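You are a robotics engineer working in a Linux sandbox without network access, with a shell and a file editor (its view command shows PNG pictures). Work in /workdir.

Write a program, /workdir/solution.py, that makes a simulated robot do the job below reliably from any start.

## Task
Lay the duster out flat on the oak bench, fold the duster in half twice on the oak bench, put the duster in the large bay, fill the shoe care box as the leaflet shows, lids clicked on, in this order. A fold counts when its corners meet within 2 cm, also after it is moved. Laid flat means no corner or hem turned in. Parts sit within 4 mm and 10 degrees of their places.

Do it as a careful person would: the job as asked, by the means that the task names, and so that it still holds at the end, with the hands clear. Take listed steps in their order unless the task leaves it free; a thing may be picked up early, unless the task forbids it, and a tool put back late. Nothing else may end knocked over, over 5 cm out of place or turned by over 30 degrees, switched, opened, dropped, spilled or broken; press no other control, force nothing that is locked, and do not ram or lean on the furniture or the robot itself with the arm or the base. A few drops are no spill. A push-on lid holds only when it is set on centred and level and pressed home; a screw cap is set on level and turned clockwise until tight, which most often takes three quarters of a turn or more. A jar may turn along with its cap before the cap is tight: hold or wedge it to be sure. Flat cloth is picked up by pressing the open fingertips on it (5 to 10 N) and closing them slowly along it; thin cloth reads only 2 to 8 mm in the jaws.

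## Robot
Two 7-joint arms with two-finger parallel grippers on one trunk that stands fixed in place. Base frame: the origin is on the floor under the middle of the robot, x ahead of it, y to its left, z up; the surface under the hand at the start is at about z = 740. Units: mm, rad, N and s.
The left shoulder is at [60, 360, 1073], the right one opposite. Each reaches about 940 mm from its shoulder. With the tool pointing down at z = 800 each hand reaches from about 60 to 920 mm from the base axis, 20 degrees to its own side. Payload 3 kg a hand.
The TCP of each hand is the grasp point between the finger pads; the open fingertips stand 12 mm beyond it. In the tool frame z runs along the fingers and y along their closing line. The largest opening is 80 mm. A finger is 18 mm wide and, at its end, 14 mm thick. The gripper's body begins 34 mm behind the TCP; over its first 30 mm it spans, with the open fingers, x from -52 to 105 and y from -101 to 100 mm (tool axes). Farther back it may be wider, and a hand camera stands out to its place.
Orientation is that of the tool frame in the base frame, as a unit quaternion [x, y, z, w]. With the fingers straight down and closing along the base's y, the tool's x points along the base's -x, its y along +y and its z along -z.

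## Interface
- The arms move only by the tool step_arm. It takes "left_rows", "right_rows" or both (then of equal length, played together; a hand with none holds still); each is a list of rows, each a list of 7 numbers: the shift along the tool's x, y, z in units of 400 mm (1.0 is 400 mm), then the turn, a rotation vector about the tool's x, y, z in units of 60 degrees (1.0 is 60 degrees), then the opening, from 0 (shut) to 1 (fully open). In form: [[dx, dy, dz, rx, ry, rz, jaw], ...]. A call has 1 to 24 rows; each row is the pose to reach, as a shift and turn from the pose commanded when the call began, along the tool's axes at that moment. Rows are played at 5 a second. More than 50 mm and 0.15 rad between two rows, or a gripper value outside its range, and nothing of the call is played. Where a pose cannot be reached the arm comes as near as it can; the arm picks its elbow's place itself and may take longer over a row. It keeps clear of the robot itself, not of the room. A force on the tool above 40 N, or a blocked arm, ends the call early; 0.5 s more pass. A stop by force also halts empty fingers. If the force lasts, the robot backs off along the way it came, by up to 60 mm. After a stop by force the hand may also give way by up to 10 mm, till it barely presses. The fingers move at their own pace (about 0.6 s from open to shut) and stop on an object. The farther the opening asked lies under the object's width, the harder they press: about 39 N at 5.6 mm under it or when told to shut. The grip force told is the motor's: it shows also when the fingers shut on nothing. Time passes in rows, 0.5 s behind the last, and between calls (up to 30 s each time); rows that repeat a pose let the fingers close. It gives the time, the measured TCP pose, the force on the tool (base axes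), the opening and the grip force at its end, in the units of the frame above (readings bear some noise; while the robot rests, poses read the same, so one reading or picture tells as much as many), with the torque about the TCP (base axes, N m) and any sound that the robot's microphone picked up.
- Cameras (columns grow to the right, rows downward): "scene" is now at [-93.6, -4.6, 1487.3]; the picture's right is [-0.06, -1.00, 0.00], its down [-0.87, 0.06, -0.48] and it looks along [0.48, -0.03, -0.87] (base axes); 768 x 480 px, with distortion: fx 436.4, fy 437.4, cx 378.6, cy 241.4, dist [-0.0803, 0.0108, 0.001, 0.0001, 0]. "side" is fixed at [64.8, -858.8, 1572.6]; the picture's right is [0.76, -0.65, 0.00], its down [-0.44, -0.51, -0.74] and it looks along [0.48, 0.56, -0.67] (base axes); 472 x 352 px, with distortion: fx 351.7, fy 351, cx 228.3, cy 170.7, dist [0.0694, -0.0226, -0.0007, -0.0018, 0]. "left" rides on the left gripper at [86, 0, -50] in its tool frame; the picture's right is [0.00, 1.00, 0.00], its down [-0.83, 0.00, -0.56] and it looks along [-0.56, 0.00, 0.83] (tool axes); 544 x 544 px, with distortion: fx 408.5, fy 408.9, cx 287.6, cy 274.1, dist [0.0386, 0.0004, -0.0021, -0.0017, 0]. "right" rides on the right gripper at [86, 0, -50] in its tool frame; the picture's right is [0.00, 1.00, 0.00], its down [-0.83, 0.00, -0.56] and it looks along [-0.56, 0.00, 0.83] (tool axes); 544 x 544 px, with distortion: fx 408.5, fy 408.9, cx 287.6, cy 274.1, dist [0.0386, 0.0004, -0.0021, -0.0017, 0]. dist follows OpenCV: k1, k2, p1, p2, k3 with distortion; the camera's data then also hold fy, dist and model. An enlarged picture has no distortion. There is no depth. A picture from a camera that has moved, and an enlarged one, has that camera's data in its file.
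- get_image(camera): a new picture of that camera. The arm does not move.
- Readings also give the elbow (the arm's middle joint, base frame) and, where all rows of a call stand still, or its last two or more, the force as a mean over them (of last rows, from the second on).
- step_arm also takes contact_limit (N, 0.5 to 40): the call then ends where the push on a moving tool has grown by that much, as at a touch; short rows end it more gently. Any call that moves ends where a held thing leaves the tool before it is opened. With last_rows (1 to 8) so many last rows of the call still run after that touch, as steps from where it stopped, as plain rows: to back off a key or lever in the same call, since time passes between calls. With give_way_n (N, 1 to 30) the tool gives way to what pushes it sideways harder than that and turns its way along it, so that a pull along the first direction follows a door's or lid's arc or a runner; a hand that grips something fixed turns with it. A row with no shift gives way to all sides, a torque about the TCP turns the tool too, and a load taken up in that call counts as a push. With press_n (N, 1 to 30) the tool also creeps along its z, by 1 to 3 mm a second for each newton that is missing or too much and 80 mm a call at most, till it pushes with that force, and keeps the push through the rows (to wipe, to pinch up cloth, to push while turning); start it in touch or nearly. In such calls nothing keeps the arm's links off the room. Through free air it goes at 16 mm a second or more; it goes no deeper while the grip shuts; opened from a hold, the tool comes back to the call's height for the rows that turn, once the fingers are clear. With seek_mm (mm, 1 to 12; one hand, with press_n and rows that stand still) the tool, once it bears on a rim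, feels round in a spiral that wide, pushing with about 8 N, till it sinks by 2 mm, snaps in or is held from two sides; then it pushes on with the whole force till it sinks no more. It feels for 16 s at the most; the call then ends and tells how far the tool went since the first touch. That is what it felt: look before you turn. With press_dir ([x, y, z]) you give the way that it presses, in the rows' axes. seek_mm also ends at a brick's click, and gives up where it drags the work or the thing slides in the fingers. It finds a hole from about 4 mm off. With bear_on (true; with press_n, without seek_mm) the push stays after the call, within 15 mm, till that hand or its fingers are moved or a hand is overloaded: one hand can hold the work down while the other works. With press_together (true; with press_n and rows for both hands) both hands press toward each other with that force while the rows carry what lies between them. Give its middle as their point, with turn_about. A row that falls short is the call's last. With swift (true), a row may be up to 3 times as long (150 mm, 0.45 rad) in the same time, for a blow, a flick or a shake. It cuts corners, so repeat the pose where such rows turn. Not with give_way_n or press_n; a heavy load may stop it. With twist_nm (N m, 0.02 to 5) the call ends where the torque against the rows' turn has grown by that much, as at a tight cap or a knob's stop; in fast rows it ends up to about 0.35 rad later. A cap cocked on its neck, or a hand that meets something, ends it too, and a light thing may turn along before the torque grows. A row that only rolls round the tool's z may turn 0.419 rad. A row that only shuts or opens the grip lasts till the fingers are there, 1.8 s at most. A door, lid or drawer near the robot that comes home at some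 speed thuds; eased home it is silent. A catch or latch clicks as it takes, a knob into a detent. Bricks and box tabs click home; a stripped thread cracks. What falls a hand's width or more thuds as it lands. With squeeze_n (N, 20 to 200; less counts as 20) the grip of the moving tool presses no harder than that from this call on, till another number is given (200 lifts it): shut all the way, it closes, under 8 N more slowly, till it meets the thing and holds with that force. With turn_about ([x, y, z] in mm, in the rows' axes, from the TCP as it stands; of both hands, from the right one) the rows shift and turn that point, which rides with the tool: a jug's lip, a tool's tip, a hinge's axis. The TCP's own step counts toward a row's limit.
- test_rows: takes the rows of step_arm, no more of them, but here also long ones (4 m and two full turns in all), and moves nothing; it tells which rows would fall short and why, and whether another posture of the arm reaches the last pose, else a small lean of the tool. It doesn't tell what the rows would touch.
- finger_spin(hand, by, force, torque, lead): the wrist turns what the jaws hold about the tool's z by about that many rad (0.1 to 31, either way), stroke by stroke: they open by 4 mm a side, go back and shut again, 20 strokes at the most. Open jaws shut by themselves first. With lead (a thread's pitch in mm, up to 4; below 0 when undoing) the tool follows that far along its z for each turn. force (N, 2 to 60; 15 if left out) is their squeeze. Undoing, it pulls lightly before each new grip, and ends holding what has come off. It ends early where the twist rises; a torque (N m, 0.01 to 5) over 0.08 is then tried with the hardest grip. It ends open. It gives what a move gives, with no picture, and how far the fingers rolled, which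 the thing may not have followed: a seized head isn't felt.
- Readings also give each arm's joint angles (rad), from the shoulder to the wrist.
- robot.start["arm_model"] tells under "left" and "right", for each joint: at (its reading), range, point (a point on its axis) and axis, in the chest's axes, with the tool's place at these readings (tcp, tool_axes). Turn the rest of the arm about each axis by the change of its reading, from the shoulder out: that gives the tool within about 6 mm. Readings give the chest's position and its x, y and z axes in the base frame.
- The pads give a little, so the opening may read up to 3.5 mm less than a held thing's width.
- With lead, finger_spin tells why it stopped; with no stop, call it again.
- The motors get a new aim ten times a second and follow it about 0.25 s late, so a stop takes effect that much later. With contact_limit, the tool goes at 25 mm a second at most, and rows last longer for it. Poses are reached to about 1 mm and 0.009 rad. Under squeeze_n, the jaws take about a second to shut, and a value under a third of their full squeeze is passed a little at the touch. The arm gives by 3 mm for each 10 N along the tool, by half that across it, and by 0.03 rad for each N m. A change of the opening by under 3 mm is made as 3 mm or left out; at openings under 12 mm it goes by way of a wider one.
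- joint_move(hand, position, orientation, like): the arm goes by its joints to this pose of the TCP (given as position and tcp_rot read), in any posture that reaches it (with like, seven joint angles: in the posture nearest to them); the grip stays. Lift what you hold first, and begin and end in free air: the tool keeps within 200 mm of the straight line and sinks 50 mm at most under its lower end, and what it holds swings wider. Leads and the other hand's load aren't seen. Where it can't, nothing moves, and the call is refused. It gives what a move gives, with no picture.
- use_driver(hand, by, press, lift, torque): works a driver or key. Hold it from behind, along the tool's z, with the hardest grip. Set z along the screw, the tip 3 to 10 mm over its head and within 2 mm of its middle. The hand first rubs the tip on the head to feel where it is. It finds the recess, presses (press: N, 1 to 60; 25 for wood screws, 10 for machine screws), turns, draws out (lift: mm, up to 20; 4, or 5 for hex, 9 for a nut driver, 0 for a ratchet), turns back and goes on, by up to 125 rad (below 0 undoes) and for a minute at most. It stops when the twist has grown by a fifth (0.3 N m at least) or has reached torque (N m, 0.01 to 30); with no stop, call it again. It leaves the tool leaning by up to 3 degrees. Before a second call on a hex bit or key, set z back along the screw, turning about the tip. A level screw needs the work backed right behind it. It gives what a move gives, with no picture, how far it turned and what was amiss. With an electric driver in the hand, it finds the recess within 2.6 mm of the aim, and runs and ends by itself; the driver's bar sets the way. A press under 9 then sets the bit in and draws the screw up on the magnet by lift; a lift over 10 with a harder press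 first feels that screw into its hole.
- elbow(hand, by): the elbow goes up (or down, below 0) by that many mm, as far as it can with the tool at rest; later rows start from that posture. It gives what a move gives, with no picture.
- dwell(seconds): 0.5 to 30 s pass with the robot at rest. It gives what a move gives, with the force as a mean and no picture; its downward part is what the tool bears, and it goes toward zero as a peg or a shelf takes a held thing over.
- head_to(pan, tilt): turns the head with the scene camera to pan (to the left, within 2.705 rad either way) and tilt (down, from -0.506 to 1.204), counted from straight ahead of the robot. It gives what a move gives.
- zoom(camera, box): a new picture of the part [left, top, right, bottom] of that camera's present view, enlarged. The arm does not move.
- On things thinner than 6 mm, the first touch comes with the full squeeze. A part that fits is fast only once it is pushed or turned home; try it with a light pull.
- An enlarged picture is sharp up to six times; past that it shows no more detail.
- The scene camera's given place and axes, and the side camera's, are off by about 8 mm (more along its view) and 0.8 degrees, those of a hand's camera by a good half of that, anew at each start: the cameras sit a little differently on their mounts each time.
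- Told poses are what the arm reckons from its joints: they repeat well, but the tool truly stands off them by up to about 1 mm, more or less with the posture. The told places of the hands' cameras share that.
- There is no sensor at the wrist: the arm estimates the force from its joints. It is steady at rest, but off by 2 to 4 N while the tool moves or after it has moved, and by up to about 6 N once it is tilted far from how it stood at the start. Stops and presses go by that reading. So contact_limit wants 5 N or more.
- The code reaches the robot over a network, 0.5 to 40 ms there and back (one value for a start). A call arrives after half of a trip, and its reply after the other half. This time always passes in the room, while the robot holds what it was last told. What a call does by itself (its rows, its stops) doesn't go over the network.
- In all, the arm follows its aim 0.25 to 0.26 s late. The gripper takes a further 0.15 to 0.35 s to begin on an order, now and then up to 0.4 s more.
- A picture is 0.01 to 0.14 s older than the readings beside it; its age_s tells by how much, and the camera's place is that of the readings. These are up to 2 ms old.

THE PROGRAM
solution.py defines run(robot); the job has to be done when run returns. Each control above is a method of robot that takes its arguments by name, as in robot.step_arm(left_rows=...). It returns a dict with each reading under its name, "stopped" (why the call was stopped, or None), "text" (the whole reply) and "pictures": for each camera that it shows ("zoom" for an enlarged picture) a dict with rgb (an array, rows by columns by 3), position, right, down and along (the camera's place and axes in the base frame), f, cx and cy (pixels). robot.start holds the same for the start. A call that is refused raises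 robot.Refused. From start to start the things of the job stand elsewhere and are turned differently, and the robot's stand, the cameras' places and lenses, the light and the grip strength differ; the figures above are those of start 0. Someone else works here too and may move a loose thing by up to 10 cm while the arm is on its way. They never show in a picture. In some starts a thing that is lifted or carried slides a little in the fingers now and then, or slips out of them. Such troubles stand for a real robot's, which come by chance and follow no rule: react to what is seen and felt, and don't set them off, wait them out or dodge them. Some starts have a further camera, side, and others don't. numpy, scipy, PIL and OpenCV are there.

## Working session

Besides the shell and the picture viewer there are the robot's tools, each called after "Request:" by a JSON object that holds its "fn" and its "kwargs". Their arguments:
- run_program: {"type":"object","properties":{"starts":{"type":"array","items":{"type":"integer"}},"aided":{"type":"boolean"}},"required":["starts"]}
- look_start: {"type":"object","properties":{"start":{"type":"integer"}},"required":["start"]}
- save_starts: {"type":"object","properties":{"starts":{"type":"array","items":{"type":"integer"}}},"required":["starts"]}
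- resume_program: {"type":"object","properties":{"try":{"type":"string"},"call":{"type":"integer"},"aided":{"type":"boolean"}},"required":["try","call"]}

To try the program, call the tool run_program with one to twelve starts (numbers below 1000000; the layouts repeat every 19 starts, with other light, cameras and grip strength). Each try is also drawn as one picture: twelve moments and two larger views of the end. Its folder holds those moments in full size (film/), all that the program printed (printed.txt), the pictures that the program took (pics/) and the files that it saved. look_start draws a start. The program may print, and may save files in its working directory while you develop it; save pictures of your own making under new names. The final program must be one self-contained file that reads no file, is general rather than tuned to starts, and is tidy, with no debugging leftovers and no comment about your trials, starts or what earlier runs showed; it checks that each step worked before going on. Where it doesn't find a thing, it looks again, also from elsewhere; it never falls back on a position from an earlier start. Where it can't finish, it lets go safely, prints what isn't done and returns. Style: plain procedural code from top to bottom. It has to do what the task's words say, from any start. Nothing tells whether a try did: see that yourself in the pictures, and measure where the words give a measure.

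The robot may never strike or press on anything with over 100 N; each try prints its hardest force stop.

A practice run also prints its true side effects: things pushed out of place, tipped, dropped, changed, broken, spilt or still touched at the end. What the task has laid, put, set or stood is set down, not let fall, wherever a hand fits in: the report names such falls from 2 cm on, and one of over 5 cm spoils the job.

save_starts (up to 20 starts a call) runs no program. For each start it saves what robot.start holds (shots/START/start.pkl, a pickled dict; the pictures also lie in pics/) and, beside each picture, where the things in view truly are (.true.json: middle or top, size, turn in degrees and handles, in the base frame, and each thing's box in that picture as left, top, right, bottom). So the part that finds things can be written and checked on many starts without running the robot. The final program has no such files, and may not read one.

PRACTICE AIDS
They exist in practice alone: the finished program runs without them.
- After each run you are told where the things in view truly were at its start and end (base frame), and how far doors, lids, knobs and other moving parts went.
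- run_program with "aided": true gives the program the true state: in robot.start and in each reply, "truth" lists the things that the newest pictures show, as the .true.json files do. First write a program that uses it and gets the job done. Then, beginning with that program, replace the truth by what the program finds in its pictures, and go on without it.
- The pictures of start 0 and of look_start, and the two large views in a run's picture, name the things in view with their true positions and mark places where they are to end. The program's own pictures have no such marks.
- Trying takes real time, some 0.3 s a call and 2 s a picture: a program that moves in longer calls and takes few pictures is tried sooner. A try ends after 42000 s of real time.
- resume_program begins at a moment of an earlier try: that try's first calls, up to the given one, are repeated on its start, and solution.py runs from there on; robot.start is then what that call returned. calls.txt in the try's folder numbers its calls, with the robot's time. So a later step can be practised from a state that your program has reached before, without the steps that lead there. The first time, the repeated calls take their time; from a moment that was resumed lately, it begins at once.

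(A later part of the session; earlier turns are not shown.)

```bash
cd /workdir && cat src/c_find.py
```

```text
# ---------------------------------------------------------------- the things

# The box in its own frame: x runs from the large bay to the trough, z counts from the bench.
WELLS = np.array([[72, y, 16] for y in (66, 0, -66)], float)
HOLES = np.array([[134, y, 36] for y in (83, -83)], float)
TROUGH = np.array([134, 0, 8], float)
BAY = np.array([-62, 0, 8], float)
TRAY, TRAY_FLOOR = (240, 300), 5
BOX_RIM = np.vstack([frame(-160, 160, -105, 105, 36, 40), frame(31, 114, -105, 105, 36, 40)])
BAY_WALLS = np.vstack([frame(-160, 31, -105, 105, 31, 10), frame(-155, 26, -100, 100, 31, 10),
                       stroke((-160, -105, 0), (-160, 105, 0), 10)])
WELL = ring(26.6, 0)
HOLE = np.vstack([ring(16.8, 0), ring(7.4, 0)])

# A part's pose is that of the middle of its top. The fingers open to 'jaw', reach 'depth' down from the top and
# shut on 'width'. 'carried' and 'seated' are the top's height over the bench on its way and in the box.
# A part looks the same after a turn by 'period'. A fallen dauber's pose is that of its head, facing from its stem.
PARTS = {
    'tin': SimpleNamespace(height=21, width=51, jaw=63, depth=10, carried=67, seated=29, period=0,
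                           edges=np.vstack([ring(23.3, 0), ring(25.1, 0)])),
    'lid': SimpleNamespace(height=10, width=55, jaw=67, depth=8, carried=64, seated=31.5, period=0,
                           edges=np.vstack([ring(18.3, 0), ring(21, 0), ring(27.3, 0)])),
    'brush': SimpleNamespace(height=37, width=38, jaw=52, depth=13, carried=83, seated=45, period=180, edges=np.vstack(
        [stroke((-53, y, -3), (53, y, -3), 20) for y in (-18.5, 18.5)]
        + [stroke((x, -13, -3), (x, 13, -3), 12) for x in (-59, 59)])),
    'dauber': SimpleNamespace(height=90, width=26, jaw=42, depth=22, carried=136, seated=98, period=0, edges=np.vstack(
        [ring(13.2, 0)] + [stroke((0, y, -2), (0, y, -10), 4) for y in (-13.3, 13.3)]
        + [stroke((0, y, -21), (0, y, -28), 4) for y in (-13.1, 13.1)]
        + [stroke((0, y, -44), (0, y, -60), 8) for y in (-6.8, 6.8)])),
    'fallen dauber': SimpleNamespace(height=26, width=26, jaw=38, depth=19, carried=72, period=360),
}


def edges_of(kind, pic, pose):
    """A part's edge model; that of a fallen dauber depends on the side from which it is seen."""
    if kind != 'fallen dauber':
        return PARTS[kind].edges
    axis = np.array([0.997, 0, 0.075])
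    across = np.cross(axis, placed(pic['at'] - pose[:3], [0, 0, 0, -pose[3]])[0])
    across /= np.linalg.norm(across)
    toward = np.cross(across, axis)
    sides = [stroke(a * axis + r * across, b * axis + r * across, n)
             for a, b, radius, n in ((8, -18, 13, 8), (-24, -77, 7, 10)) for r in (radius, -radius)]
    rims = [[*(x * axis + r * (np.cos(a) * across + np.sin(a) * toward)), *(np.cos(a) * toward - np.sin(a) * across)]
            for x, r in ((10, 13.2), (-10, 12.5), (-80, 7)) for a in np.linspace(0.6, 2.54, 6)]
    return np.vstack(sides + [rims]) - [0, 0, 13, 0, 0, 0]


def from_box(points):
    """Points in the box's own frame."""
    return placed(np.reshape(points, (-1, 3)) - now.box[:3], [0, 0, 0, -now.box[3]]).reshape(np.shape(points))


def home(name):
    """The pose in the box that a part of a kind and a colour is to have."""
    kind, colour = name
    place = TROUGH if kind == 'brush' else (now.holes if kind == 'dauber' else now.wells)[colour]
    return np.r_[placed(at(place, PARTS[kind].seated), now.box)[0], now.box[3] + 90]


def box_marks():
    """The round edges that the box shows as it is filled by now, each with its place in the box."""
    wells = {tuple(p[:2]): (WELL, p) for p in WELLS}
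    for kind, colour in now.stowed:
        if kind in ('tin', 'lid'):
            p = now.wells[colour]
            wells[tuple(p[:2])] = (PARTS[kind].edges, at(p, PARTS[kind].seated))
    return list(wells.values()) + [(HOLE, p) for p in HOLES]


def box_edges():
    return np.vstack([model + [*p, 0, 0, 0] for model, p in box_marks()])


def floor_at(p):
    """How high above the bench a part at this place stands."""
    x, y, _ = from_box(p[:3])
    if abs(x) < 160 and abs(y) < 105:
        return WELLS[0, 2] if x > 31 else BAY[2] + 4
    return TRAY_FLOOR * (cv2.pointPolygonTest(now.tray[:, :2].astype(np.float32), (float(p[0]), float(p[1])), False) > 0)


def at_height(eye, pose, z):
    """The pose at another height that looks the same from a camera's place."""
    return np.r_[pose[:3] + (pose[:3] - eye) * (z - pose[2]) / (pose[2] - eye[2]), pose[3]]


def brush_likeness(pic, poses):
    """How much the picture shows a wooden back over black bristles at each pose."""
    back = tones_at(pic, placed(plane(-48, 49, -8, 9, 0, 16).reshape(-1, 3), poses))
    sides = frame(-50, 50, -13, 13, -29, 5)
    points = placed(sides[:, :3], poses)
    shown = np.maximum((placed(np.cross(sides[:, 3:], UP), poses, 0) * (pic['at'] - points)).sum(-1), 0) ** 2
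    black = (shown * (tones_at(pic, points)[..., 0] < -1.2)).sum(-1) / (shown.sum(-1) + 1e-6)
    return black * ((back[..., 0] > -0.9) & (back[..., 1] > -0.08)).mean(-1)


def head_likeness(pic, poses, colour):
    """How much the picture shows a black or cream patch of the size of a fallen dauber's head at each pose."""
    shares = []
    for points in (np.vstack([ring(3, -13, n=4), ring(8, -13, n=12)]), ring(28, -13, n=16)):
        bright, red, yellow = np.moveaxis(tones_at(pic, placed(points[:, :3], poses)), -1, 0)
        shares.append(((bright < -0.9 if colour == 'black' else bright > -0.05) & (red + 0.5 * yellow < -0.1)).mean(-1))
    return shares[0] * (1 - shares[1])


def before_leaflet(poses):
    if now.leaflet is None:
        return True
    return (poses[..., 0] < now.leaflet[0] + 5) | (np.abs(poses[..., 1] - now.leaflet[1]) > 230)


def spot_fallen(pic, colour, centre, reach, floor):
    """Likely poses of a fallen dauber near a place, with their agreement."""
    poses = grid([*centre[:2], BENCH + floor + 26, 0], [reach, reach, 0, 0], [3, 3, 1, 1])[:, :, 0, 0]
    heads = ndimage.uniform_filter(head_likeness(pic, poses, colour) * before_leaflet(poses), 3)
    peaks = (heads == ndimage.maximum_filter(heads, 9)) & (heads > 0.45)
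    found = []
    for head in poses[peaks][np.argsort(-heads[peaks])[:6]]:
        fits = [fit(pic, edges_of('fallen dauber', pic, pose), pose, (5, 5, 0, 7))
                for pose in head + np.outer(np.arange(-180, 180, 15), [0, 0, 0, 1])]
        found.append(max(fits, key=lambda one: one[1]))
    return found


def spot(pic, kind, centre, reach, floor):
    """Likely poses of a kind of part that stands on a floor near a place, best first, with their agreement."""
    part, k = PARTS[kind], pixels_per_mm(pic, centre)
    step = 3.0 if part.period else 2.0
    poses = grid([*centre[:2], BENCH + floor + part.height, 0], [reach, reach, 0, part.period / 2], [step, step, 1, 6])[:, :, 0]
    if kind == 'dauber':
        poses[..., 3] = np.degrees(np.arctan2(poses[..., 1] - pic['at'][1], poses[..., 0] - pic['at'][0]))
    scores = agreement(pic, part.edges[::2], poses, max(1.0, 0.45 * step * k)) * before_leaflet(poses)
    if kind == 'brush':
        likely = scores >= np.partition(scores.ravel(), -20000)[-20000]
        scores[likely] *= brush_likeness(pic, poses[likely])
        scores[~likely] = 0
    best = np.argwhere(scores == ndimage.maximum_filter(scores, (5, 5, 5)))
    fits = [fit(pic, part.edges, poses[tuple(i)], (2, 2, 0, min(4, part.period)))
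            for i in sorted(best, key=lambda i: -scores[tuple(i)])[:12] if scores[tuple(i)] > 0.6 * scores.max()]
    found = []
    for pose, score in sorted(fits, key=lambda f: -f[1]):
        if kind == 'tin' and fit(pic, PARTS['lid'].edges, at_height(pic['at'], pose, pose[2] - 11), (6, 6, 0, 0))[1] > score:
            continue
        if all(apart(pose, other) > 0.8 * part.width for other, _ in found):
            found.append((pose, score))
    return found


def spot_box(pic, centre, reach):
    """The box's pose, from its three wells and two holes, and its agreement."""
    blur = max(1.0, pixels_per_mm(pic, centre))
    places = grid([*centre[:2], BENCH, 0], [reach, reach, 0, 0], [2, 2, 1, 1])[:, :, 0, 0]
    maps = [(agreement(pic, model[::len(model) // 32], places + [0, 0, p[2], 0], blur).astype(np.float32), p)
            for model, p in box_marks()]
    best = (-np.inf, None)
    for yaw in range(-180, 180, 2):
        total = 0
        for scores, p in maps:
            dx, dy, _ = placed(p - WELLS[1], [0, 0, 0, yaw])[0] / 2
            total = total + cv2.warpAffine(scores, np.float32([[1, 0, -dy], [0, 1, -dx]]), scores.shape[::-1])
        if total.max() > best[0]:
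            best = (total.max(), np.r_[places.reshape(-1, 4)[total.argmax(), :3] - WELLS[1, 0] * unit(yaw), yaw])
    return fit(pic, box_edges(), best[1], (5, 5, 0, 2))


def spot_bay(pic):
    """The box's pose, from the walls of its large bay when an arm hides the rest, and its agreement."""
    poses = grid(now.box, [105, 105, 0, 12], [2.5, 2.5, 1, 2]).reshape(-1, 4)
    scores = agreement(pic, BAY_WALLS, poses, max(1.0, pixels_per_mm(pic, now.box)))
    return fit(pic, BAY_WALLS, poses[scores.argmax()], (3, 3, 0, 1))


def find_box():
    """Notes anew where the box stands, unless that is where it stood."""
    for pic in views(now.box, 260):
        box, score = fit(pic, box_edges(), now.box, (4, 4, 0, 2))
        if score < 0.5:
            note_keep('b', pic)
            box, score = max((box, score), spot_box(pic, now.box, 220), key=lambda found: found[1])
        if score < 0.55 or apart(box, now.box) > 2: note('box?', box - now.box, score)
        if score > 0.35:
            now.box = box if apart(box, now.box) > 3 or abs(box[3] - now.box[3]) > 1.5 else now.box
            return
    raise Stuck('the box is not in sight')


def shade(pic, pose, radius):
    """The tones of a round patch of a thing's top."""
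    return np.median(tones_at(pic, placed(np.vstack([ring(radius, 0), ring(radius / 2, 0)])[:, :3], pose)), axis=0)


def colour_names(shades):
    """Names for two or three things of one kind, of which one is black, one cream and the third brown."""
    order = list(range(len(shades)))
    names = {order.pop(int(np.argmax([s[1] for s in shades]))): 'brown'} if len(shades) == 3 else {}
    names.update(zip(sorted(order, key=lambda i: shades[i][0]), ('black', 'cream')))
    return [names[i] for i in range(len(shades))]


def colour_of(pic, kind, pose):
    bright, red, yellow = shade(pic, pose, 0.3 * PARTS[kind].width)
    return 'brown' if kind == 'brush' or red + 0.5 * yellow > -0.13 else 'cream' if bright > 0.22 else 'black'


def largest_patch(mask):
    labels, count = ndimage.label(mask)
    return labels == 1 + np.bincount(labels.ravel(), minlength=count + 2)[1:].argmax()


def find_tray():
    """Points along the rim of the green tray."""
    points = plane(300, 950, -50, 750, BENCH + 10, 2)
    bright, red, yellow = np.moveaxis(ndimage.median_filter(tones_at(now.view, points), (3, 3, 1)), -1, 0)
    greens = [largest_patch(ndimage.binary_opening((red < -least) & (yellow - red > least / 2) & (bright > -1.2)))
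              for least in (0.15, 0.11, 0.08, 0.05)]
    shapes = [cv2.minAreaRect(points[green][:, :2].astype(np.float32)) for green in greens if green.sum() > 3500]
    if not shapes:
        raise Stuck('the tray is not in sight')
    (x, y), (a, b), yaw = min(shapes, key=lambda shape: np.abs(np.sort(shape[1]) - TRAY).sum())
    return placed(frame(2 - a / 2, a / 2 - 2, 2 - b / 2, b / 2 - 2, 12, 50)[:, :3], [x, y, BENCH, yaw])


def find_edge():
    """How far ahead the bench begins: where the oak ends on the way from the tray to the robot."""
    points = plane(120, now.tray[:, 0].mean(), -220, 160, BENCH, 2)
    bright, red, yellow = np.moveaxis(tones_at(now.view, points), -1, 0)
    oak = ((bright > -0.45) & (red > -0.1) & (yellow > -0.2)).mean(1)
    rise = np.convolve(oak, np.r_[np.ones(5), -np.ones(5)] / 5, 'valid')
    edges = np.flatnonzero((rise > 0.5) & (rise == ndimage.maximum_filter1d(rise, 11)))
    if not len(edges):
        raise Stuck("the bench's edge is not in sight")
    return points[edges[-1] + 5, 0, 0]


def find_leaflet():
    """The front of the white leaflet's foot, half way along it."""
    points = plane(now.edge + 280, now.edge + 700, -560, 460, BENCH, 2)
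    bright, red, yellow = np.moveaxis(ndimage.median_filter(tones_at(now.view, points), (3, 3, 1)), -1, 0)
    for least in (0.12, 0.08, 0.2):
        white = (bright > -0.7) & (red + yellow < -least) & (yellow - red < 0.04)
        white = largest_patch(ndimage.binary_opening(ndimage.binary_closing(white, iterations=2), iterations=3))
        columns = np.flatnonzero(white.sum(0) > 10)
        if 160 < len(columns) < 280:
            foot = points[white.argmax(0)[columns], columns]
            return np.array([np.percentile(foot[:, 0], 10) - 1, foot[:, 1].mean(), BENCH])
    if now.leaflet is None:
        raise Stuck('the leaflet is not in sight')
    return now.leaflet


def solve_mount(pics, marks, seen, loose):
    """The camera's mount, and the marks' places (trusted to 'loose' mm), that best explain where they were seen."""
    def misses(x):
        moved = marks + x[6:].reshape(-1, 3)
        cameras = [aligned(pic, x[:6]) for pic in pics]
        errors = [(project(cameras[i], moved[j]) - uv) / pixels_per_mm(cameras[i], moved[j]) for i, j, uv in seen]
        return np.r_[np.ravel(errors) / 0.2, x[:3] / 8, x[3:6] / 0.015, (moved - marks).ravel() / np.tile([loose, loose, 0.3], len(marks))]

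    scale = np.r_[1, 1, 1, 0.003, 0.003, 0.003, np.ones(marks.size)]
    result = least_squares(misses, np.zeros(6 + marks.size), loss='soft_l1', x_scale=scale)
    note('mount', result.x[:3], np.degrees(result.x[3:6]) * 10, len(seen), 'err', 20 * np.abs(result.fun[:2 * len(seen)]).mean())
    return result.x[:6], marks + result.x[6:].reshape(-1, 3)


def sightings(pics, marks, models, reach, least=0.5):
    """(picture, mark, pixel) for each round mark that a picture shows near where it is expected."""
    seen = []
    for i, pic in enumerate(pics):
        for j, (mark, model) in enumerate(zip(marks, models)):
            if in_view(pic, model[:, :3] + mark).mean() > 0.8:
                pose, score = fit(pic, model, np.r_[mark, 0], (reach, reach, 0, 0))
                if score > least:
                    seen.append((i, j, project(pic, pose[:3])))
    return seen


def calibrate(hand, pics, marks, models):
    """Sets a hand camera's mount from its views of round marks, and gives the marks' true places."""
    shifts = grid([0, 0, 0, 0], [50, 50, 0, 0], [2, 2, 1, 1]).reshape(-1, 4)
    whole = np.vstack([model[::2] + [*mark, 0, 0, 0] for mark, model in zip(marks, models)])
    marks = marks + shifts[agreement(pics[0], whole, shifts, 2.0).argmax(), :3]
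    for reach, least in ((16, 0.27), (5, 0.4), (2, 0.5)):
        seen = sightings([aligned(pic, now.mount[hand]) for pic in pics], marks, models, reach, least)
        if len({i for i, _, _ in seen}) < 3 or len(seen) < 10:
            raise Stuck('the %s camera does not show enough to be calibrated' % hand)
        now.mount[hand], marks = solve_mount(pics, marks, seen, 10)
    return marks


def find_parts(pic, kind, count, centre):
    found = spot(pic, kind, centre, 190, TRAY_FLOOR)
    note('spot', kind, [int(100 * s) for _, s in found[:count + 1]])
    if len(found) < count or found[count - 1][1] < 0.35:
        raise Stuck('not every %s is in sight' % kind)
    return [pose for pose, _ in found[:count]]


def find_rounds(pic, centre):
    """The three tins and the three lids, which look much alike: the six finds at different places that agree best."""
    tins, lids = (spot(pic, kind, centre, 190, TRAY_FLOOR)[:6] for kind in ('tin', 'lid'))
    note('spot', [int(100 * s) for _, s in tins], [int(100 * s) for _, s in lids])
    choices = [some + others for some in combinations(tins, 3) for others in combinations(lids, 3)
               if all(apart(p, q) > 40 for p, _ in some for q, _ in others)]
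    best = max(choices, key=lambda found: sum(score for _, score in found), default=[(None, 0)])
    if min(score for _, score in best) < 0.3:
        raise Stuck('not every tin and lid is in sight')
    return [pose for pose, _ in best]


def look_at_bench():
    """Notes anew where the tray, the leaflet and the box stand."""
    now.view = picture('scene')
    now.tray, now.leaflet = find_tray(), find_leaflet()
    find_box()


def find_part(name, taken):
    """Looks all round the place where a part was last, but not at places taken; a dauber may stand or have fallen."""
    colour, last = name[1], now.parts[name]
    kind = 'dauber' if 'dauber' in name[0] else name[0]
    for pic, reach, least in zip(views(last, 210), (150, 230, 150), (0.47, 0.4, 0.36)):
        found = [(score + 0.1, kind, pose) for pose, score in spot(pic, kind, last, reach, floor_at(last))
                 if score > least and colour_of(pic, kind, pose) == colour]
        if kind == 'dauber':
            found += [(score, 'fallen dauber', pose) for pose, score in spot_fallen(pic, colour, last, reach, floor_at(last))
                      if score > least - 0.04]
        found = sorted((one for one in found if all(apart(one[2], p) > 18 for p in taken)), key=lambda one: -one[0])
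        note('search', name, last, found[:2], [truth(kind, pose) for _, kind, pose in found[:1]])
        note_keep('p', dict(pic, last=last, colour=colour, kind=kind))
        if found:
            _, kind, pose = found[0]
            del now.parts[name]
            now.parts[kind, colour] = at_height(pic['at'], pose, BENCH + floor_at(pose) + PARTS[kind].height)
            now.seen_from[kind, colour] = pic['at']
            return


def look_around(doubted):
    """Notes anew where everything stands that someone may have moved; the doubted parts are searched for in any case."""
    park(*HANDS)
    look_at_bench()
    pic = close_up(now.tray.mean(0), 200)
    lost = []
    for name, pose in now.parts.items():
        pose, score = fit(pic, edges_of(name[0], pic, pose), pose, (2, 2, 0, 0))
        if score < 0.47 or colour_of(pic, name[0], pose) != name[1] or name in doubted:
            note('doubt', name, score, shade(pic, pose, 10))
            lost.append(name)
    for i, name in enumerate(lost):
        find_part(name, [pose for other, pose in now.parts.items() if other not in lost[i:]])


def survey(pan, tilt):
    """Calibrates the three cameras on the tins, the lids and the box, and notes where everything stands."""
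    park(*HANDS)
    now.reading = now.robot.head_to(pan=pan, tilt=tilt)
    now.view = picture('scene')
    centre = find_tray().mean(0)
    views = [close_up(centre, 200), close_up([600, -370], 300)]
    rounds = find_rounds(views[0], centre)
    box, score = spot_box(views[1], [650, -370, BENCH], 260)
    note('box', box, score)
    if score < 0.35:
        raise Stuck('the box is not in sight')
    marks = {'left': np.array(rounds)[:, :3], 'right': placed(np.vstack([WELLS, HOLES]), box)}
    models = {'left': [PARTS['tin'].edges] * 3 + [PARTS['lid'].edges] * 3, 'right': [WELL] * 3 + [HOLE] * 2}
    rough = np.vstack([marks[hand] for hand in HANDS])

    # Turning each hand about its own upright axis, at two heights, shows where that axis lies in its pictures.
    pics = {hand: [] for hand in HANDS}
    for height, heading in ((270, 0), (270, -75), (145, -75), (145, 0), (145, 75), (270, 75)):
        over = {'left': marks['left'].mean(0), 'right': marks['right'][1]}
        travel({hand: [(at(over[hand], BENCH + height), facing(heading), 80)] for hand in HANDS})
        for hand in HANDS:
            pics[hand].append(picture(hand))
    for hand in HANDS:
        marks[hand] = calibrate(hand, pics[hand], marks[hand], models[hand])
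    park(*HANDS)
    seen = [(int(j >= 6), j, project(views[int(j >= 6)], mark)) for j, mark in enumerate(rough)]
    seen[6:] = [(1, 6 + j, uv) for _, j, uv in sightings(views[1:], rough[6:], models['right'], 2)]
    now.mount['scene'], _ = solve_mount(views, np.vstack([marks[hand] for hand in HANDS]), seen, 0.7)

    now.view = picture('scene')
    now.tray = find_tray()
    now.edge = find_edge()
    now.leaflet = find_leaflet()
    now.duster = np.array([now.edge + 200, now.leaflet[1], BENCH])
    shades = {hand: [] for hand in HANDS}
    for hand in HANDS:
        for j, mark in enumerate(marks[hand]):
            looks = [aligned(pic, now.mount[hand]) for pic in pics[hand][:2] + pics[hand][-1:]]
            shades[hand].append(min((shade(pic, np.r_[mark, 0], 14) for pic in looks if in_view(pic, mark, 30)),
                                    key=lambda s: s[0]))
    yaw = bearing(marks['right'][3] - marks['right'][4]) - 90
    now.box = np.r_[at(marks['right'].mean(0) - placed(np.vstack([WELLS, HOLES]), [0, 0, 0, yaw]).mean(0), BENCH), yaw]
    now.wells = dict(zip(colour_names(shades['right'][:3]), WELLS))
    now.holes = dict(zip(colour_names(shades['right'][3:]), HOLES))
    now.parts, now.seen_from = {}, {}
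    for kind, some in (('tin', slice(0, 3)), ('lid', slice(3, 6))):
        for colour, mark in zip(colour_names(shades['left'][some]), marks['left'][some]):
            now.parts[kind, colour] = np.r_[mark, 0]
    view = close_up(now.tray.mean(0), 200)
    now.parts['brush', 'brown'] = find_parts(view, 'brush', 1, now.tray.mean(0))[0]
    daubers = find_parts(view, 'dauber', 2, now.tray.mean(0))
    for colour, pose in zip(colour_names([shade(view, pose, 9) for pose in daubers]), daubers):
        now.parts['dauber', colour] = pose
    note('found', now.box, list(now.wells), list(now.holes), {k: v.round(1).tolist() for k, v in now.parts.items()})
```

```bash
cd /workdir && cat src/d_outline.py src/f_run.py
```

```text
# ---------------------------------------------------------------- seeing the duster

DUSTER = 294.0  # the length of its hems


def orange(pic, points):
    """Above zero where a point has the duster's colour: pinker than oak in its sheen, deeper in its folds."""
    bright, red, yellow = np.moveaxis(tones_at(pic, points), -1, 0)
    sheen = red - 0.2 * yellow + 0.25 * bright - 0.045
    deep = (red + 0.4 * yellow + 0.38 * np.maximum(bright, -1.0) - 0.25) / 3
    overexposed = np.where(bright + red + pic['oak'][:2].sum() > 5.53, (yellow - 0.1) / 2, -1)
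    return np.where(in_view(pic, points), np.clip(np.max([sheen, deep, overexposed], axis=0), -0.06, 0.3), -0.06)


def behind_box(pic, points):
    rim_high = points + (pic['at'] - points) * (BENCH + 36 - points[..., 2:]) / (pic['at'][2] - points[..., 2:])
    return np.any([(np.abs(from_box(p))[..., :2] < [163, 108]).all(-1) for p in (points, rim_high)], axis=0)


def cloth_mask(pic, points, strict, glare):
    """Where the duster shows. Strictly, a sharp edge has to part it from wood that is tinted by its light.

    Up to 'glare' mm from what is surely cloth, an overexposed patch may be cloth too.
    """
    score = orange(pic, points)
    mask = ndimage.gaussian_filter(np.minimum(score, 0.06), 0.8) > 0
    if not strict or mask.sum() < 2500:
        return mask
    score, colours = ndimage.gaussian_filter(score, 1.0), cv2.GaussianBlur(tones_at(pic, points), (0, 0), 0.7)
    sure = ndimage.binary_erosion(score > 0.35 * np.percentile(score[mask], 70), iterations=2)
    wood = score < -0.01
    if glare:
        white = ndimage.binary_dilation(colours[..., :2].sum(-1) + pic['oak'][:2].sum() > 5.5, iterations=3)
        wood &= ~white | (ndimage.distance_transform_edt(~sure) >= glare)
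    seeds = np.where(sure, 2, ndimage.binary_erosion(wood, border_value=1)).astype(np.int32)
    return cv2.watershed(np.clip(colours * [50, 260, 120] + [128, 60, 80], 0, 255).astype(np.uint8), seeds) == 2


def outline(pic, centre, reach, z=2.0, strict=False, glare=0, beside_box=True):
    """The duster's outline as it shows on a level plane: a point for each mm, anticlockwise; else None."""
    points = plane(centre[0] - reach, centre[0] + reach, centre[1] - reach, centre[1] + reach, BENCH + z, 1)
    disc = cv2.getStructuringElement(cv2.MORPH_ELLIPSE, (7, 7))
    mask = cloth_mask(pic, points, strict, glare)
    mask[[0, -1]] = mask[:, [0, -1]] = False
    if beside_box:
        mask &= ~behind_box(pic, points)
    mask = ndimage.binary_fill_holes(cv2.morphologyEx(mask.astype(np.uint8), cv2.MORPH_CLOSE, disc)).astype(np.uint8)
    core = largest_patch(cv2.morphologyEx(mask, cv2.MORPH_OPEN, disc, iterations=3)).astype(np.uint8)
    if core.sum() < 2500:
        return None
    mask &= cv2.dilate(core, disc, iterations=5)
    rim = max(cv2.findContours(mask, cv2.RETR_EXTERNAL, cv2.CHAIN_APPROX_NONE)[0], key=len)[:, 0]
    rim = ndimage.gaussian_filter1d(points[rim[:, 1], rim[:, 0]], 1.0, axis=0, mode='wrap')
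    along = np.r_[0, np.cumsum(np.linalg.norm(np.diff(rim, axis=0), axis=1))]
    return np.stack([np.interp(np.arange(along[-1]), along, v) for v in rim.T], 1)


def line_through(points):
    """A point and the direction of the straight line that most of the points follow, in their order."""
    dx, dy, x, y = cv2.fitLine(points[:, :2].astype(np.float32), cv2.DIST_L1, 0, 0.01, 0.001)[:, 0]
    way = np.array([dx, dy, 0.0])
    return np.array([x, y, points[0, 2]], float), way * np.sign(way @ (points[-1] - points[0]))


def crossing(a, b):
    (p, u), (q, v) = a, b
    return p + u * np.cross(q - p, v)[2] / np.cross(u, v)[2]


def hem(rim, p, way, begin, end, within=20):
    """The line that an outline follows near a stretch of the line from p along a bearing; else None."""
    along, across = (rim - p) @ unit(way), (rim - p) @ unit(way + 90)
    aligned_with = np.abs((np.roll(rim, -3, 0) - np.roll(rim, 3, 0)) @ unit(way)) > 4.5
    near = np.flatnonzero((along > begin) & (along < end) & (np.abs(across) < within) & aligned_with)
    return line_through(rim[near[np.argsort(along[near])]]) if len(near) > 0.45 * (end - begin) else None


def corner_seen(hand, p, ways, begin=10, end=70):
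    """Where two hems cross in a hand's picture that should leave p along these bearings; else None."""
    pic = picture(hand)
    note_keep(hand[0], pic)
    rim = outline(pic, p, 130, strict=True)
    if rim is None:
        return None
    rim = rim[in_view(pic, rim, 6)]
    close = rim[np.linalg.norm((rim - p)[:, :2], axis=1) < 60]
    if not len(close):
        return None
    p = close[(close @ (unit(ways[0]) + unit(ways[1]))).argmin()]
    lines = [hem(rim, p, way, begin, end, 24) for way in ways]
    if any(line is None for line in lines):
        return None
    p = crossing(*((line[0], unit(way)) for line, way in zip(lines, ways)))
    note_corner(hand, p)
    return p if in_view(pic, p, 14) else None


def tips(rim):
    """An outline's points that may be corners, with the bearings of their hems and how far from square they are."""
    ahead, behind = np.roll(rim, -14, 0) - rim, rim - np.roll(rim, 14, 0)
    bend = np.degrees(np.arctan2(np.cross(behind, ahead)[:, 2], (behind * ahead).sum(1)))
    found = []
    for i in np.flatnonzero((bend > 50) & (bend == ndimage.maximum_filter1d(bend, 25, mode='wrap'))):
        sides = [np.take(rim, i + way * np.arange(4, 26), 0, mode='wrap') for way in (1, -1)]
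        lines = [line_through(side) for side in sides]
        angle = wrap(bearing(lines[1][1]) - bearing(lines[0][1]), 180)
        if 35 < angle < 135 and apart(crossing(*lines), rim[i]) < 7:
            crooked = sum(np.abs(np.cross(side - p, way)[:, 2]).mean() for side, (p, way) in zip(sides, lines))
            found.append(SimpleNamespace(
                at=crossing(*lines), hems=[bearing(way) for _, way in lines], inward=bearing(lines[0][1]) + angle / 2,
                flaw=abs(angle - 90) / 15 + 2 * crooked + apart(crossing(*lines), rim[i]) / 2))
    return found


def sheet(rim, yaw=0.0):
    """An outline as four straight sides, anticlockwise from the near right corner for one who faces along yaw.

    Gives the corners, the sides' lengths and how far the outline strays from them; None if it has no such sides.
    """
    middle, size, turn = cv2.minAreaRect(rim[:, :2].astype(np.float32))
    yaw = wrap(turn, yaw, 90)
    size = np.array(size[::-1] if round((yaw - turn) / 90) % 2 else size)
    rough = placed(np.c_[size / 2 * [[-1, -1], [1, -1], [1, 1], [-1, 1]], np.zeros(4)], [*middle, rim[0, 2], yaw])
    lines = [hem(rim, rough[i], yaw + 90 * i, 0.12 * size[i % 2], 0.88 * size[i % 2]) for i in range(4)]
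    if any(line is None for line in lines):
        return None
    corners = np.array([crossing(lines[i - 1], lines[i]) for i in range(4)])
    inside = np.min([np.cross(way, rim - p)[:, 2] for p, way in lines], axis=0)
    return SimpleNamespace(
        corners=corners, middle=corners.mean(0), stray=float(np.abs(inside).max()),
        sides=np.array([apart(corners[i], corners[i - 3]) for i in range(4)]),
        yaw=yaw + np.mean([wrap(bearing(way) - yaw - 90 * i) for i, (_, way) in enumerate(lines)]))


def look_at_duster(z=2.0):
    """A picture and the duster's outline in it, looked for where it was last and then all round."""
    for pic, reach in zip(views(now.duster, 240), (240, 330, 330)):
        rim = outline(pic, now.duster, reach, z)
        note_keep('s', pic)
        if rim is not None and np.abs(rim - now.duster)[:, :2].max() < reach - 4:
            now.duster = (rim.min(0) + rim.max(0)) / 2
            return pic, rim
    raise Stuck('the duster is not in sight')


def folded_as(length, width, z, yaw=0.0):
    """The duster's four sides if it lies on the bench as a rectangle of about this size and height; else None."""
    look_at_bench()
    pic, rim = look_at_duster(z)
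    for rim in (rim, outline(pic, now.duster, 240, z, strict=True)):
        shape = None if rim is None else sheet(rim, yaw)
        note_sheet(shape)
        if shape and np.abs(shape.sides - [length, width] * 2).max() < 3 + 4 * z and shape.stray < 9 + 2 * z:
            return shape
    return None


def duster_in_bay():
    """Whether the duster shows as a small square within the bay's walls."""
    bay = placed(BAY, now.box)[0]
    for pic in views(bay, 240):
        rim = outline(pic, bay, 220, 16, strict=True, beside_box=False)
        note_keep('s', pic)
        if rim is not None:
            rim = from_box(rim) - BAY
            note('bay', _cloth(), rim.min(0)[:2], rim.max(0)[:2])
            if (np.abs(rim[:, :2]) < [102, 108]).all() and np.ptp(rim[:, :2], axis=0).min() > 115:
                return True
    return False


# ---------------------------------------------------------------- the job

def get_bearings():
    for pan, tilt in ((0.0, 0.9), (0.08, 0.85), (-0.08, 0.95)):
        now.mount = {camera: np.zeros(6) for camera in (*HANDS, 'scene')}
        try:
            return survey(pan, tilt)
        except Stuck as trouble:
            note('survey', trouble)
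            last = trouble
    raise last


def run(robot):
    now.robot, now.reading, now.leaflet, now.stowed, now.sideways, now.bumps = robot, robot.start, None, [], [], []
    now.turn, now.jaw = {hand: rotation(hand) for hand in HANDS}, {hand: opening(hand) for hand in HANDS}
    names = [(kind, colour) for kind in ('tin', 'lid') for colour in COLOURS]
    names += [('brush', 'brown'), ('dauber', 'cream'), ('dauber', 'black')]
    left_to_do = ['laying the duster flat', 'folding it', 'putting it in the bay'] + ['the %s %s' % name[::-1] for name in names]
    try:
        get_bearings()
        note('edge', now.edge, now.leaflet, work_place(), 'VARIANT', variant()); note_save()
        flat = spread_duster()
        left_to_do.pop(0); note_save()
        packet = fold_twice(flat)
        left_to_do.pop(0); note_save()
        stow_duster(packet)
        left_to_do.pop(0); note_save()
        for name in names:
            note('=====', name)
            fill(name)
            left_to_do.pop(0); note_save()
        left_to_do += ['the %s %s' % name[::-1] for name in out_of_place(names[3:])]
        left_to_do += [] if duster_in_bay() else ['putting the duster in the bay']
    except (Stuck, robot.Refused) as trouble:
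        print('Stopped:', trouble)
    stand_clear()
    print('Not done: ' + ', '.join(left_to_do) if left_to_do else 'All done.')
```

```bash
cd /workdir && cat src/e_parts.py
```

```text
# ---------------------------------------------------------------- handling the parts

def obstacles(but):
    """Points on the leaflet, the rims of the tray and the box, the tops of all parts but one, and where a finger was stopped."""
    points = [now.tray + share * (now.tray.mean(0) - now.tray) + 2 * UP for share in (0, 0.03)]
    points += [placed(BOX_RIM[:, :3], now.box), *now.bumps]
    points += [stroke((z / 2, -212, z), (z / 2, 212, z), 60)[:, :3] + now.leaflet for z in range(10, 200, 15)]
    for name, pose in [*now.parts.items(), *((name, home(name)) for name in now.stowed)]:
        if name != but:
            rim = frame(-60, 60, -19, 19, 0, 20) if name[0] == 'brush' else ring(PARTS[name[0]].width / 2 + 0.5, 0)
            points.append(placed(rim[:, :3], pose))
    return np.vstack(points)


def clearance(p, turn, jaw, points):
    """How far the fingers and the gripper's body stay from points on the tops of things."""
    x, y, z = turn.inv().apply(points - p).T
    blocks = ((-9, 9, jaw / 2, jaw / 2 + 14, 12), (-11, 11, jaw / 2, jaw / 2 + 22, -10), (-52, 105, 0, 101, -34))
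    return min(np.max([x0 - x, x - x1, y0 - abs(y), abs(y) - y1, z - z1], axis=0).min() for x0, x1, y0, y1, z1 in blocks)


def grip_point(kind, pose, shift):
    return pose[:3] + shift * unit(pose[3]) + (12 - PARTS[kind].depth) * UP


def free_grip(hand, name, pose, pitches=(0,)):
    """A heading, a pitch, a shift along the part and an opening with which a hand has room to hold a part at this pose."""
    kind, points = name[0], obstacles(name)
    least = float(np.degrees(np.arcsin(np.clip((apart(pose, SHOULDER[hand]) - 765) / 200, 0, 0.55))))
    best = bearing(pose[:3] - SHOULDER[hand]) if least > 0 else 25.0 * (hand == 'right')
    if PARTS[kind].period:
        shifts = (0, -10, 10, -20, 20) if kind == 'brush' else (0,)
        best, options = 50, [(wrap(pose[3] + turn), 0, shift) for turn in (0, 180) for shift in shifts]
    else:
        options = [(best + turn, pitch, 0) for pitch in np.maximum(pitches, least)
                   for turn in range(-75, 76, 5) if abs(turn) <= 35 or pitch < 5]

    def room(grip):
        return clearance(grip_point(kind, pose, grip[2]), facing(*grip[:2]), grip[3], points)

    def merit(grip):
        return min(room(grip), 12) + 0.1 * min(room(grip), 25) - 0.01 * abs(grip[0] - best) - 0.1 * (grip[1] + abs(grip[2]))

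    wide, narrow = (max(((*option, jaw) for option in options), key=merit) for jaw in (PARTS[kind].jaw, PARTS[kind].width + 6))
    note('grip', hand, name, wide, room(wide), narrow, room(narrow))
    return wide if room(wide) > min(2, room(narrow) - 1) else narrow


def part_seen(pic, kind, pose, reach, least, rise=0):
    """A part's pose in a hand camera's picture, or None if it is not near the guess."""
    pose = np.r_[pose[:3], bearing(pose[:3] - pic['at']) if kind == 'dauber' else pose[3]]
    found, score = fit(pic, edges_of(kind, pic, pose), pose, (reach, reach, rise, min(6, PARTS[kind].period)))
    note('seen', kind, reach, rise, 'score', score, 'moved', found - pose, truth(kind, found))
    if score < least + 0.05 or np.abs(found - pose)[:3].max() > 6 or kind[0] == 'f': note_keep('q', dict(pic, guess=pose, kind=kind))
    return found if score > least else None


def at_true_height(pic, kind, pose, eye):
    """A part that was seen from one place, put at the height at which it also fits a hand camera's picture."""
    guesses = [at_height(eye, pose, pose[2] + rise) for rise in range(-12, 25, 3)]
    merits = []
    for guess in guesses:
        guess[3] = bearing(guess[:3] - pic['at']) if kind == 'dauber' else guess[3]
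        found, score = fit(pic, edges_of(kind, pic, guess), guess, (5, 5, 0, min(6, PARTS[kind].period)))
        merits.append(score - 0.02 * apart(found, guess) + 0.06 * (guess[2] == pose[2]))
    note('heights', pose[2], np.round(merits, 2))
    return guesses[int(np.argmax(merits))]


def place_seen(pic, pose):
    """Where a hand camera's picture shows a place in the box, or None if the box is not where it was."""
    edges = box_edges()
    edges = edges[in_view(pic, placed(edges[:, :3], now.box), 10)] - [*from_box(pose[:3])[:2], 0, 0, 0, 0]
    if len(edges) < 20:
        return None
    found, score = fit(pic, edges, [*pose[:2], BENCH, now.box[3]], (5, 5, 0, 2))
    note('place', len(edges), 'score', score, 'moved', found - [*pose[:2], BENCH, now.box[3]], truth_box(pose, found))
    if score < 0.3: note_keep('b', dict(pic, box=now.box))
    return np.r_[found[:2], pose[2], pose[3] + found[3] - now.box[3]] if score > 0.22 else None


def holds(hand, kind):
    return now.jaw[hand] == 0 and abs(opening(hand) - PARTS[kind].width) < 3.5


def let_go(hand, jaw):
    stay([hand], 3, jaw)
    go({hand: [(position(hand) + 25 * UP, None, None), (position(hand) + 85 * UP, None, None)]}, step=30)


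def relay():
    """The place on the bench where one hand stands a part for the other."""
    return at([min(600, now.leaflet[0] - 140), work_place()[1]], BENCH)


def pick(hand, name, heading, pitch, shift, jaw):
    """Grips a part and gives the middle of its top in the tool's frame; None if the part was not there."""
    kind, pose = name[0], now.parts[name]
    part = PARTS[kind]

    def turned(pose):
        return leaned(hand, pose[:3], facing(wrap(pose[3], heading, 180), pitch)) if part.period else facing(heading, pitch)

    p = grip_point(kind, pose, shift)
    travel({hand: [(at(position(hand), max(position(hand)[2], BENCH + 170)), None, None), (at(p, BENCH + 200), turned(pose), jaw)]})
    travel({hand: [(p + 85 * UP, None, None)]})
    pic = picture(hand)
    if name in now.seen_from:
        pose = at_true_height(pic, kind, pose, now.seen_from.pop(name))
    pose = part_seen(pic, kind, pose, 10, 0.38)
    if pose is None:
        return None
    now.parts[name], p = pose, grip_point(kind, pose, shift)
    if move(hand, p + (part.depth + 6) * UP, turned(pose), step=25) and part_seen(picture(hand), kind, pose, 4, 0.22) is not None:
        move(hand, p, contact_limit=9)
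        if position(hand)[2] < p[2] + part.depth / 3:
            stay([hand], 3, 0, squeeze_n=60)
        else:
            now.bumps += list(position(hand) + rotation(hand).apply([[0, side * (jaw / 2 + 7), 12] for side in (1, -1)]))
        note('gripped', opening(hand), position(hand) - p)
        if holds(hand, kind):
            now.bumps = []
            return rotation(hand).inv().apply(pose[:3] - position(hand))
    let_go(hand, jaw)
    return None


def bring(hand, name, offset, places, turn):
    """Carries a part low over the bench by way of these places; tells whether it is still held."""
    part, yaw = PARTS[name[0]], now.parts[name][3] - heading_of(hand)
    way = [(at(p, BENCH + part.carried) - turn.apply(offset), turn, None) for p in places]
    note_drop(hand, name, way)
    go({hand: [(at(position(hand), way[0][0][2]), None, None)] + way}, step=35)
    if holds(hand, name[0]) and np.linalg.norm(position(hand) - way[-1][0]) > 10:
        travel({hand: [way[-1]]})
    top = position(hand) + rotation(hand).apply(offset)
    now.parts[name] = np.r_[at(top, BENCH + floor_at(top) + part.height), yaw + heading_of(hand)]
    if not holds(hand, name[0]): note('LOST', name, top, opening(hand))
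    return holds(hand, name[0])


def put_down(hand, p, jaw):
    """Lowers a hand to p, or till its part bears on the bench, and takes it away empty."""
    move(hand, p + 14 * UP)
    move(hand, p - 1.5 * UP, step=2.5, contact_limit=6)
    note('set down', position(hand) - p, force(hand), opening(hand))
    let_go(hand, jaw)
    park(hand)


def set_down(hand, name, offset, turn):
    """Sets a held part on the bench where both hands reach it; tells whether that worked."""
    part = PARTS[name[0]]
    if not holds(hand, name[0]) or not bring(hand, name, offset, [relay()], turn):
        stay([hand], 1, part.jaw)
        return False
    put_down(hand, now.parts[name][:3] - rotation(hand).apply(offset), part.width + 16)
    return True


def nearer_hand(name):
    """The right hand if a part stands within its easy reach, or else the hand whose shoulder is nearer."""
    p = now.parts[name]
    return 'right' if p[1] < 0 or p[1] < relay()[1] + 120 and apart(p, SHOULDER['right']) < 765 else 'left'


def stand_up(colour):
    """Lays a fallen dauber with its stem to the right, grips it aslant and stands it up; tells whether that worked."""
    name = ('fallen dauber', colour)
    hand = nearer_hand(name)
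    offset = pick(hand, name, *free_grip(hand, name, now.parts[name]))
    if offset is None or not set_down(hand, name, offset, facing(heading_of(hand) + 90 - now.parts[name][3])):
        return False
    if pick('right', name, now.parts[name][3], -40, 0, PARTS[name[0]].jaw) is None:
        return False
    p = at(position('right'), BENCH + 76)
    travel({'right': [(p, None, None), (p + 30 * UP, facing(heading_of('right'), 45), None)]})
    if not holds('right', 'dauber'):
        stay(['right'], 1, 42)
        return False
    put_down('right', p, 42)
    del now.parts[name]
    now.parts['dauber', colour] = np.r_[at(p, BENCH + PARTS['dauber'].height), 0]
    return True


def lowered(p):
    """Lowers the right hand to p as far as it goes freely, and gives the height that is left."""
    move('right', at(p, position('right')[2]))
    move('right', p - 1.5 * UP, step=3, contact_limit=10)
    note('lowered', position('right') - p, force('right'))
    return position('right')[2] - p[2]


def pushed_home(kind, p):
    """Takes the right hand with a part to p, feeling for the recess or pressing a lid on; tells whether it sits."""
    gap = lowered(p)
    if kind == 'lid':
        if 'snap' not in now.reading['text'] and gap < 8:
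            stay(['right'], 6, press_n=30)
        if 'snap' not in now.reading['text'] and gap < 8:
            move('right', position('right') - 4 * UP, step=1)
        note('pressed', position('right') - p, force('right'))
        return 'snap' in now.reading['text']
    if kind == 'brush':
        # First the bristles have to get past the trough's rim, then the back between its ends.
        past_rim = (0, 1.5), (0, -1.5), (-4, 0), (4, 0), (0, 3), (0, -3), (-4, 2), (-4, -2), (4, 2), (4, -2)
        for most, shifts in ((9, past_rim), (3, ((2.5, 0), (-2.5, 0), (5, 0), (-5, 0)))):
            for along, across in shifts:
                if gap > most:
                    rise(['right'], 5)
                    gap = lowered(placed([along, across, 0], [*p, heading_of('right')])[0])
            p = at(position('right'), p[2])
    elif gap > 3:
        stay(['right'], 3, press_n=9, seek_mm=4, press_dir=rotation('right').inv().apply(-UP).tolist())
        note('sought', position('right') - p, force('right'))
        gap = position('right')[2] - p[2]
        gap = lowered(at(position('right'), p[2])) if gap > 1 else gap
    return gap < 3


def out_of_place(names):
    """Those of some parts that do not show in their places in the box."""
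    park(*HANDS)
    find_box()
    for pic in views(now.box, 200):
        note_keep('e', pic)
        names = [name for name in names if part_seen(pic, name[0], home(name), 3, 0.25) is None]
        if not names:
            break
    return names


def seat(name, offset, heading, pitch):
    """Puts the part that the right hand has gripped in its place in the box; tells whether it sits there."""
    kind, goal = name[0], home(name)
    before = goal[:3] - 60 * unit(now.box[3])

    # The hand stops a little beyond the place, so that its camera sees both the part and the place.
    if not bring('right', name, offset, [before, goal[:3] + 35 * (pitch < 15) * unit(heading)], facing(heading, pitch)):
        return False
    pic = picture('right')
    goal = place_seen(pic, goal)

    # A round part is centred between the fingers, so where it shows there tells how far the camera errs sideways.
    if kind in ('tin', 'lid'):
        held = part_seen(pic, kind, np.r_[position('right') + rotation('right').apply(offset), 0], 4, 0.4, 3)
        now.sideways += [] if held is None else [rotation('right').inv().apply(held[:3] - position('right'))[1]]
    if goal is not None:
        turn = facing(goal[3] if kind == 'brush' else heading, pitch)
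        p = goal[:3] - turn.apply([offset[0], np.median(now.sideways or [0]), offset[2]])
        move('right', at(p, position('right')[2]), turn)
        note_aim(name, offset)
        if pushed_home(kind, p):
            let_go('right', PARTS[kind].width + (5 if kind in ('tin', 'lid') else 10))
            now.parts[name] = goal
            return part_seen(picture('right'), kind, goal, 4, 0.28) is not None or not out_of_place([name])
    if holds('right', kind):
        bring('right', name, offset, [before], now.turn['right'])
    return False


def pass_on(hand, name):
    """Takes a part from where it stands to the relay, or with the right hand into the box; tells whether that worked."""
    heading, pitch = now.box[3] + (90 if name[0] == 'brush' else 36), 0
    if hand == 'right' and name[0] == 'dauber':
        heading, pitch = free_grip(hand, name, home(name), (0, 10, 20, 30))[:2]
    grip = free_grip(hand, name, now.parts[name], [pitch])
    offset = pick(hand, name, *grip)
    if offset is None:
        return False

    # A part that lay on something uneven, or far off, may sit askew in the fingers.
    pose = now.parts[name]
    level = abs(pose[2] - BENCH - floor_at(pose) - PARTS[name[0]].height) < 2 and apart(pose, SHOULDER[hand]) < 784
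    if hand == 'left' or grip[1] != pitch or not level:
        return set_down(hand, name, offset, now.turn[hand])
    if not seat(name, offset, heading, pitch):
        set_down(hand, name, offset, now.turn[hand])
        return False
    del now.parts[name]
    now.stowed.append(name)
    park(hand)
    return True


def stand_clear():
    """Lowers what a hand still holds till it bears on something, lets go and takes the hands away."""
    for hand in HANDS:
        if now.jaw[hand] == 0 and opening(hand) > 0.6:
            move(hand, at(position(hand), BENCH + 25), step=5, contact_limit=8)
        stay([hand], 3, min(80, opening(hand) + 16))
    for hand in HANDS:
        move(hand, at(position(hand), max(position(hand)[2], BENCH + 200)))
        move(hand, [520, 380 * SIDE[hand], BENCH + 340], facing(0))


def fill(name):
    """Gets a part into the box: the left hand brings it over from the tray, the right one takes it on."""
    for attempt in range(12):
        try:
            if name in now.parts and nearer_hand(name) == 'right':
                find_box()
            worked = pass_on(nearer_hand(name), name) if name in now.parts else stand_up(name[1])
        except Stuck as trouble:
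            note('trouble', trouble)
            stand_clear()
            worked = False
        if name in now.stowed:
            return
        if not worked:
            look_around([name] * (attempt % 3 == 2))
    raise Stuck('the %s %s does not go into its place' % name[::-1])
```

```bash
cd /workdir && grep -h "WALLS\|box moved\|trouble" runs/084_start*/log.txt | cut -c1-150; grep -h -B1 -A2 "STOP\|stopped" runs/084_start57[15]/log.txt | cut -c1-220 | head -20; cat dev/build.sh; python3 -c "import pyflakes" 2>&1; cat dev/stub.py | head -70
```

```text
160|229 WALLS [[550.4,-413.2,740.0,-5.7],0.46] [550.4,-413.3,740.0,-5.7]
172|256 WALLS [[608.3,-490.0,740.0,8.1],0.47] [609.5,-489.6,740.0,7.9]
174|256 box moved [608.0,-489.7,740.0,8.4] 0.47
162|255 WALLS [[679.9,-268.9,740.0,-7.6],0.53] [679.9,-268.1,740.0,-7.6]
160|248 WALLS [[628.4,-372.2,740.0,-15.4],0.50] [629.5,-371.6,740.0,-15.3]
159|235 WALLS [[600.4,-351.0,740.0,-6.7],0.50] [599.5,-352.0,740.0,-5.9]
162|244 WALLS [[598.3,-311.3,740.0,-7.0],0.47] [602.3,-311.8,740.0,-7.3]
162|259 WALLS [[534.9,-346.1,740.0,-30.8],0.49] [533.6,-345.9,740.0,-30.7]
164|261 WALLS [[521.2,-346.8,740.0,-27.6],0.56] [521.8,-347.1,740.0,-27.3]
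161|251 WALLS [[607.5,-295.2,740.0,-30.7],0.54] [608.1,-295.3,740.0,-31.0]
162|247 WALLS [[534.1,-381.4,740.0,-27.4],0.57] [533.7,-381.8,740.0,-26.8]
181|268 WALLS [[491.7,-462.8,740.0,-24.3],0.50] [513.6,-474.9,740.0,-24.1]
183|268 box moved [515.4,-474.1,740.0,-24.5] 0.52
159|260 WALLS [[664.8,-275.4,740.0,-21.3],0.54] [663.9,-275.7,740.0,-20.9]
64|92 pinched [[left,[400.3,16.9,753.9],2.3],[right,[396.4,-245.4,754.2],1.7]]
65|92   TEXT stopped in row 1 (right hand): the force on the tool passed its limit at 40 N (the readings are from after the stop); the commanded pose is now the measured one
66|93 swing 0.36
68|96 corner left [665.6,29.5,742.0] true-est [c0[-6,-8,14]]
--
63|91 pinched [[left,[346.0,172.5,754.0],2.2],[right,[343.7,-90.5,753.7],1.8]]
64|92   TEXT stopped in row 1 (left hand): the force on the tool passed its limit at 40 N (the readings are from after the stop); the commanded pose is now the measured one
65|92 swing 0.73
67|95 corner left [613.0,185.7,742.0] true-est [c0[2,-5,-1]]
#!/bin/bash
# usage: dev/build.sh [extra experiment file]
cd /workdir; cat src/[a-z]_*.py dev/hook.py $@ > solution.py; python3 -m py_compile solution.py && echo built
Traceback (most recent call last):
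  File "<string>", line 1, in <module>
    import pyflakes
ModuleNotFoundError: No module named 'pyflakes'
"""kinematic mock with the perception stubbed out: catches python errors and row-limit violations"""
exec(open('/workdir/dev/replay.py').read().split("os.makedirs('/tmp/mockrun'")[0])
from types import SimpleNamespace
os.makedirs('/tmp/mockrun', exist_ok=True); os.chdir('/tmp/mockrun')
for start in sys.argv[2:]:
    os.environ['MOCK'] = start; m = Replay(sys.argv[1]); g = {}; exec(open('/workdir/solution.py').read(), g)
    rng = np.random.default_rng(int(start)); P = float(os.environ.get('P', 0)); bad = lambda: rng.random() < P
    def folded_as(length, width, z, yaw=0.0):
        c = g['placed'](np.array([[-1, -1, 0], [1, -1, 0], [1, 1, 0], [-1, 1, 0]]) * [length / 2, width / 2, 0], [*g['now'].duster[:2], 742, yaw])
        s = SimpleNamespace(corners=c, middle=c.mean(0), stray=3, sides=np.array([length, width] * 2), yaw=yaw); g['note_sheet'](s); return s
    g['folded_as'] = folded_as; g['corner_seen'] = lambda hand, p, *a: None if bad() else np.array(p); g['hem'] = lambda rim, p, way, *a: None if bad() else (p, g['unit'](way))
    def after(name, result):
        real = g[name]
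        def f(*a, **k):
            try: r = real(*a, **k)
            except g['Stuck']: r = None
            return result(r, *a)
        g[name] = f
    after('outline', lambda r, *a: np.zeros((5, 3)) if r is None and len(a) > 3 and a[3] == 8 else r)
    after('part_seen', lambda r, pic, kind, pose, *a: None if bad() else np.array(pose, float))
    after('place_seen', lambda r, pic, pose: None if bad() else np.array(pose, float))
    after('duster_in_bay', lambda r: True)
    g['find_box'] = g['look_at_bench'] = lambda: None; g['find_part'] = lambda name, taken: 'dauber' in name[0] and abs(g['now'].parts[name][1]) < 200 and g['now'].parts.update({('fallen dauber', name[1]): np.r_[g['now'].parts.pop(name)[:2], 766, 200]})
    g['holds'] = lambda hand, kind: g['now'].jaw[hand] == 0 and not bad()
    rep = m.rep; m.rep = lambda *a: dict(rep(*a), text='snap' if g['now'].jaw['right'] == 0 and m.st['right_position'][2] < 780 and len(g['now'].stowed) in (3, 4, 5) and not bad() else '')
    g['run'](m); print(start, 'ok', round(m.st['time'], 1), g['_dev'].calls)
    print(''.join(l[:200].rstrip('\n') + '\n' for l in open('log.txt').readlines()[-int(os.environ.get('N', 12)):]))
```

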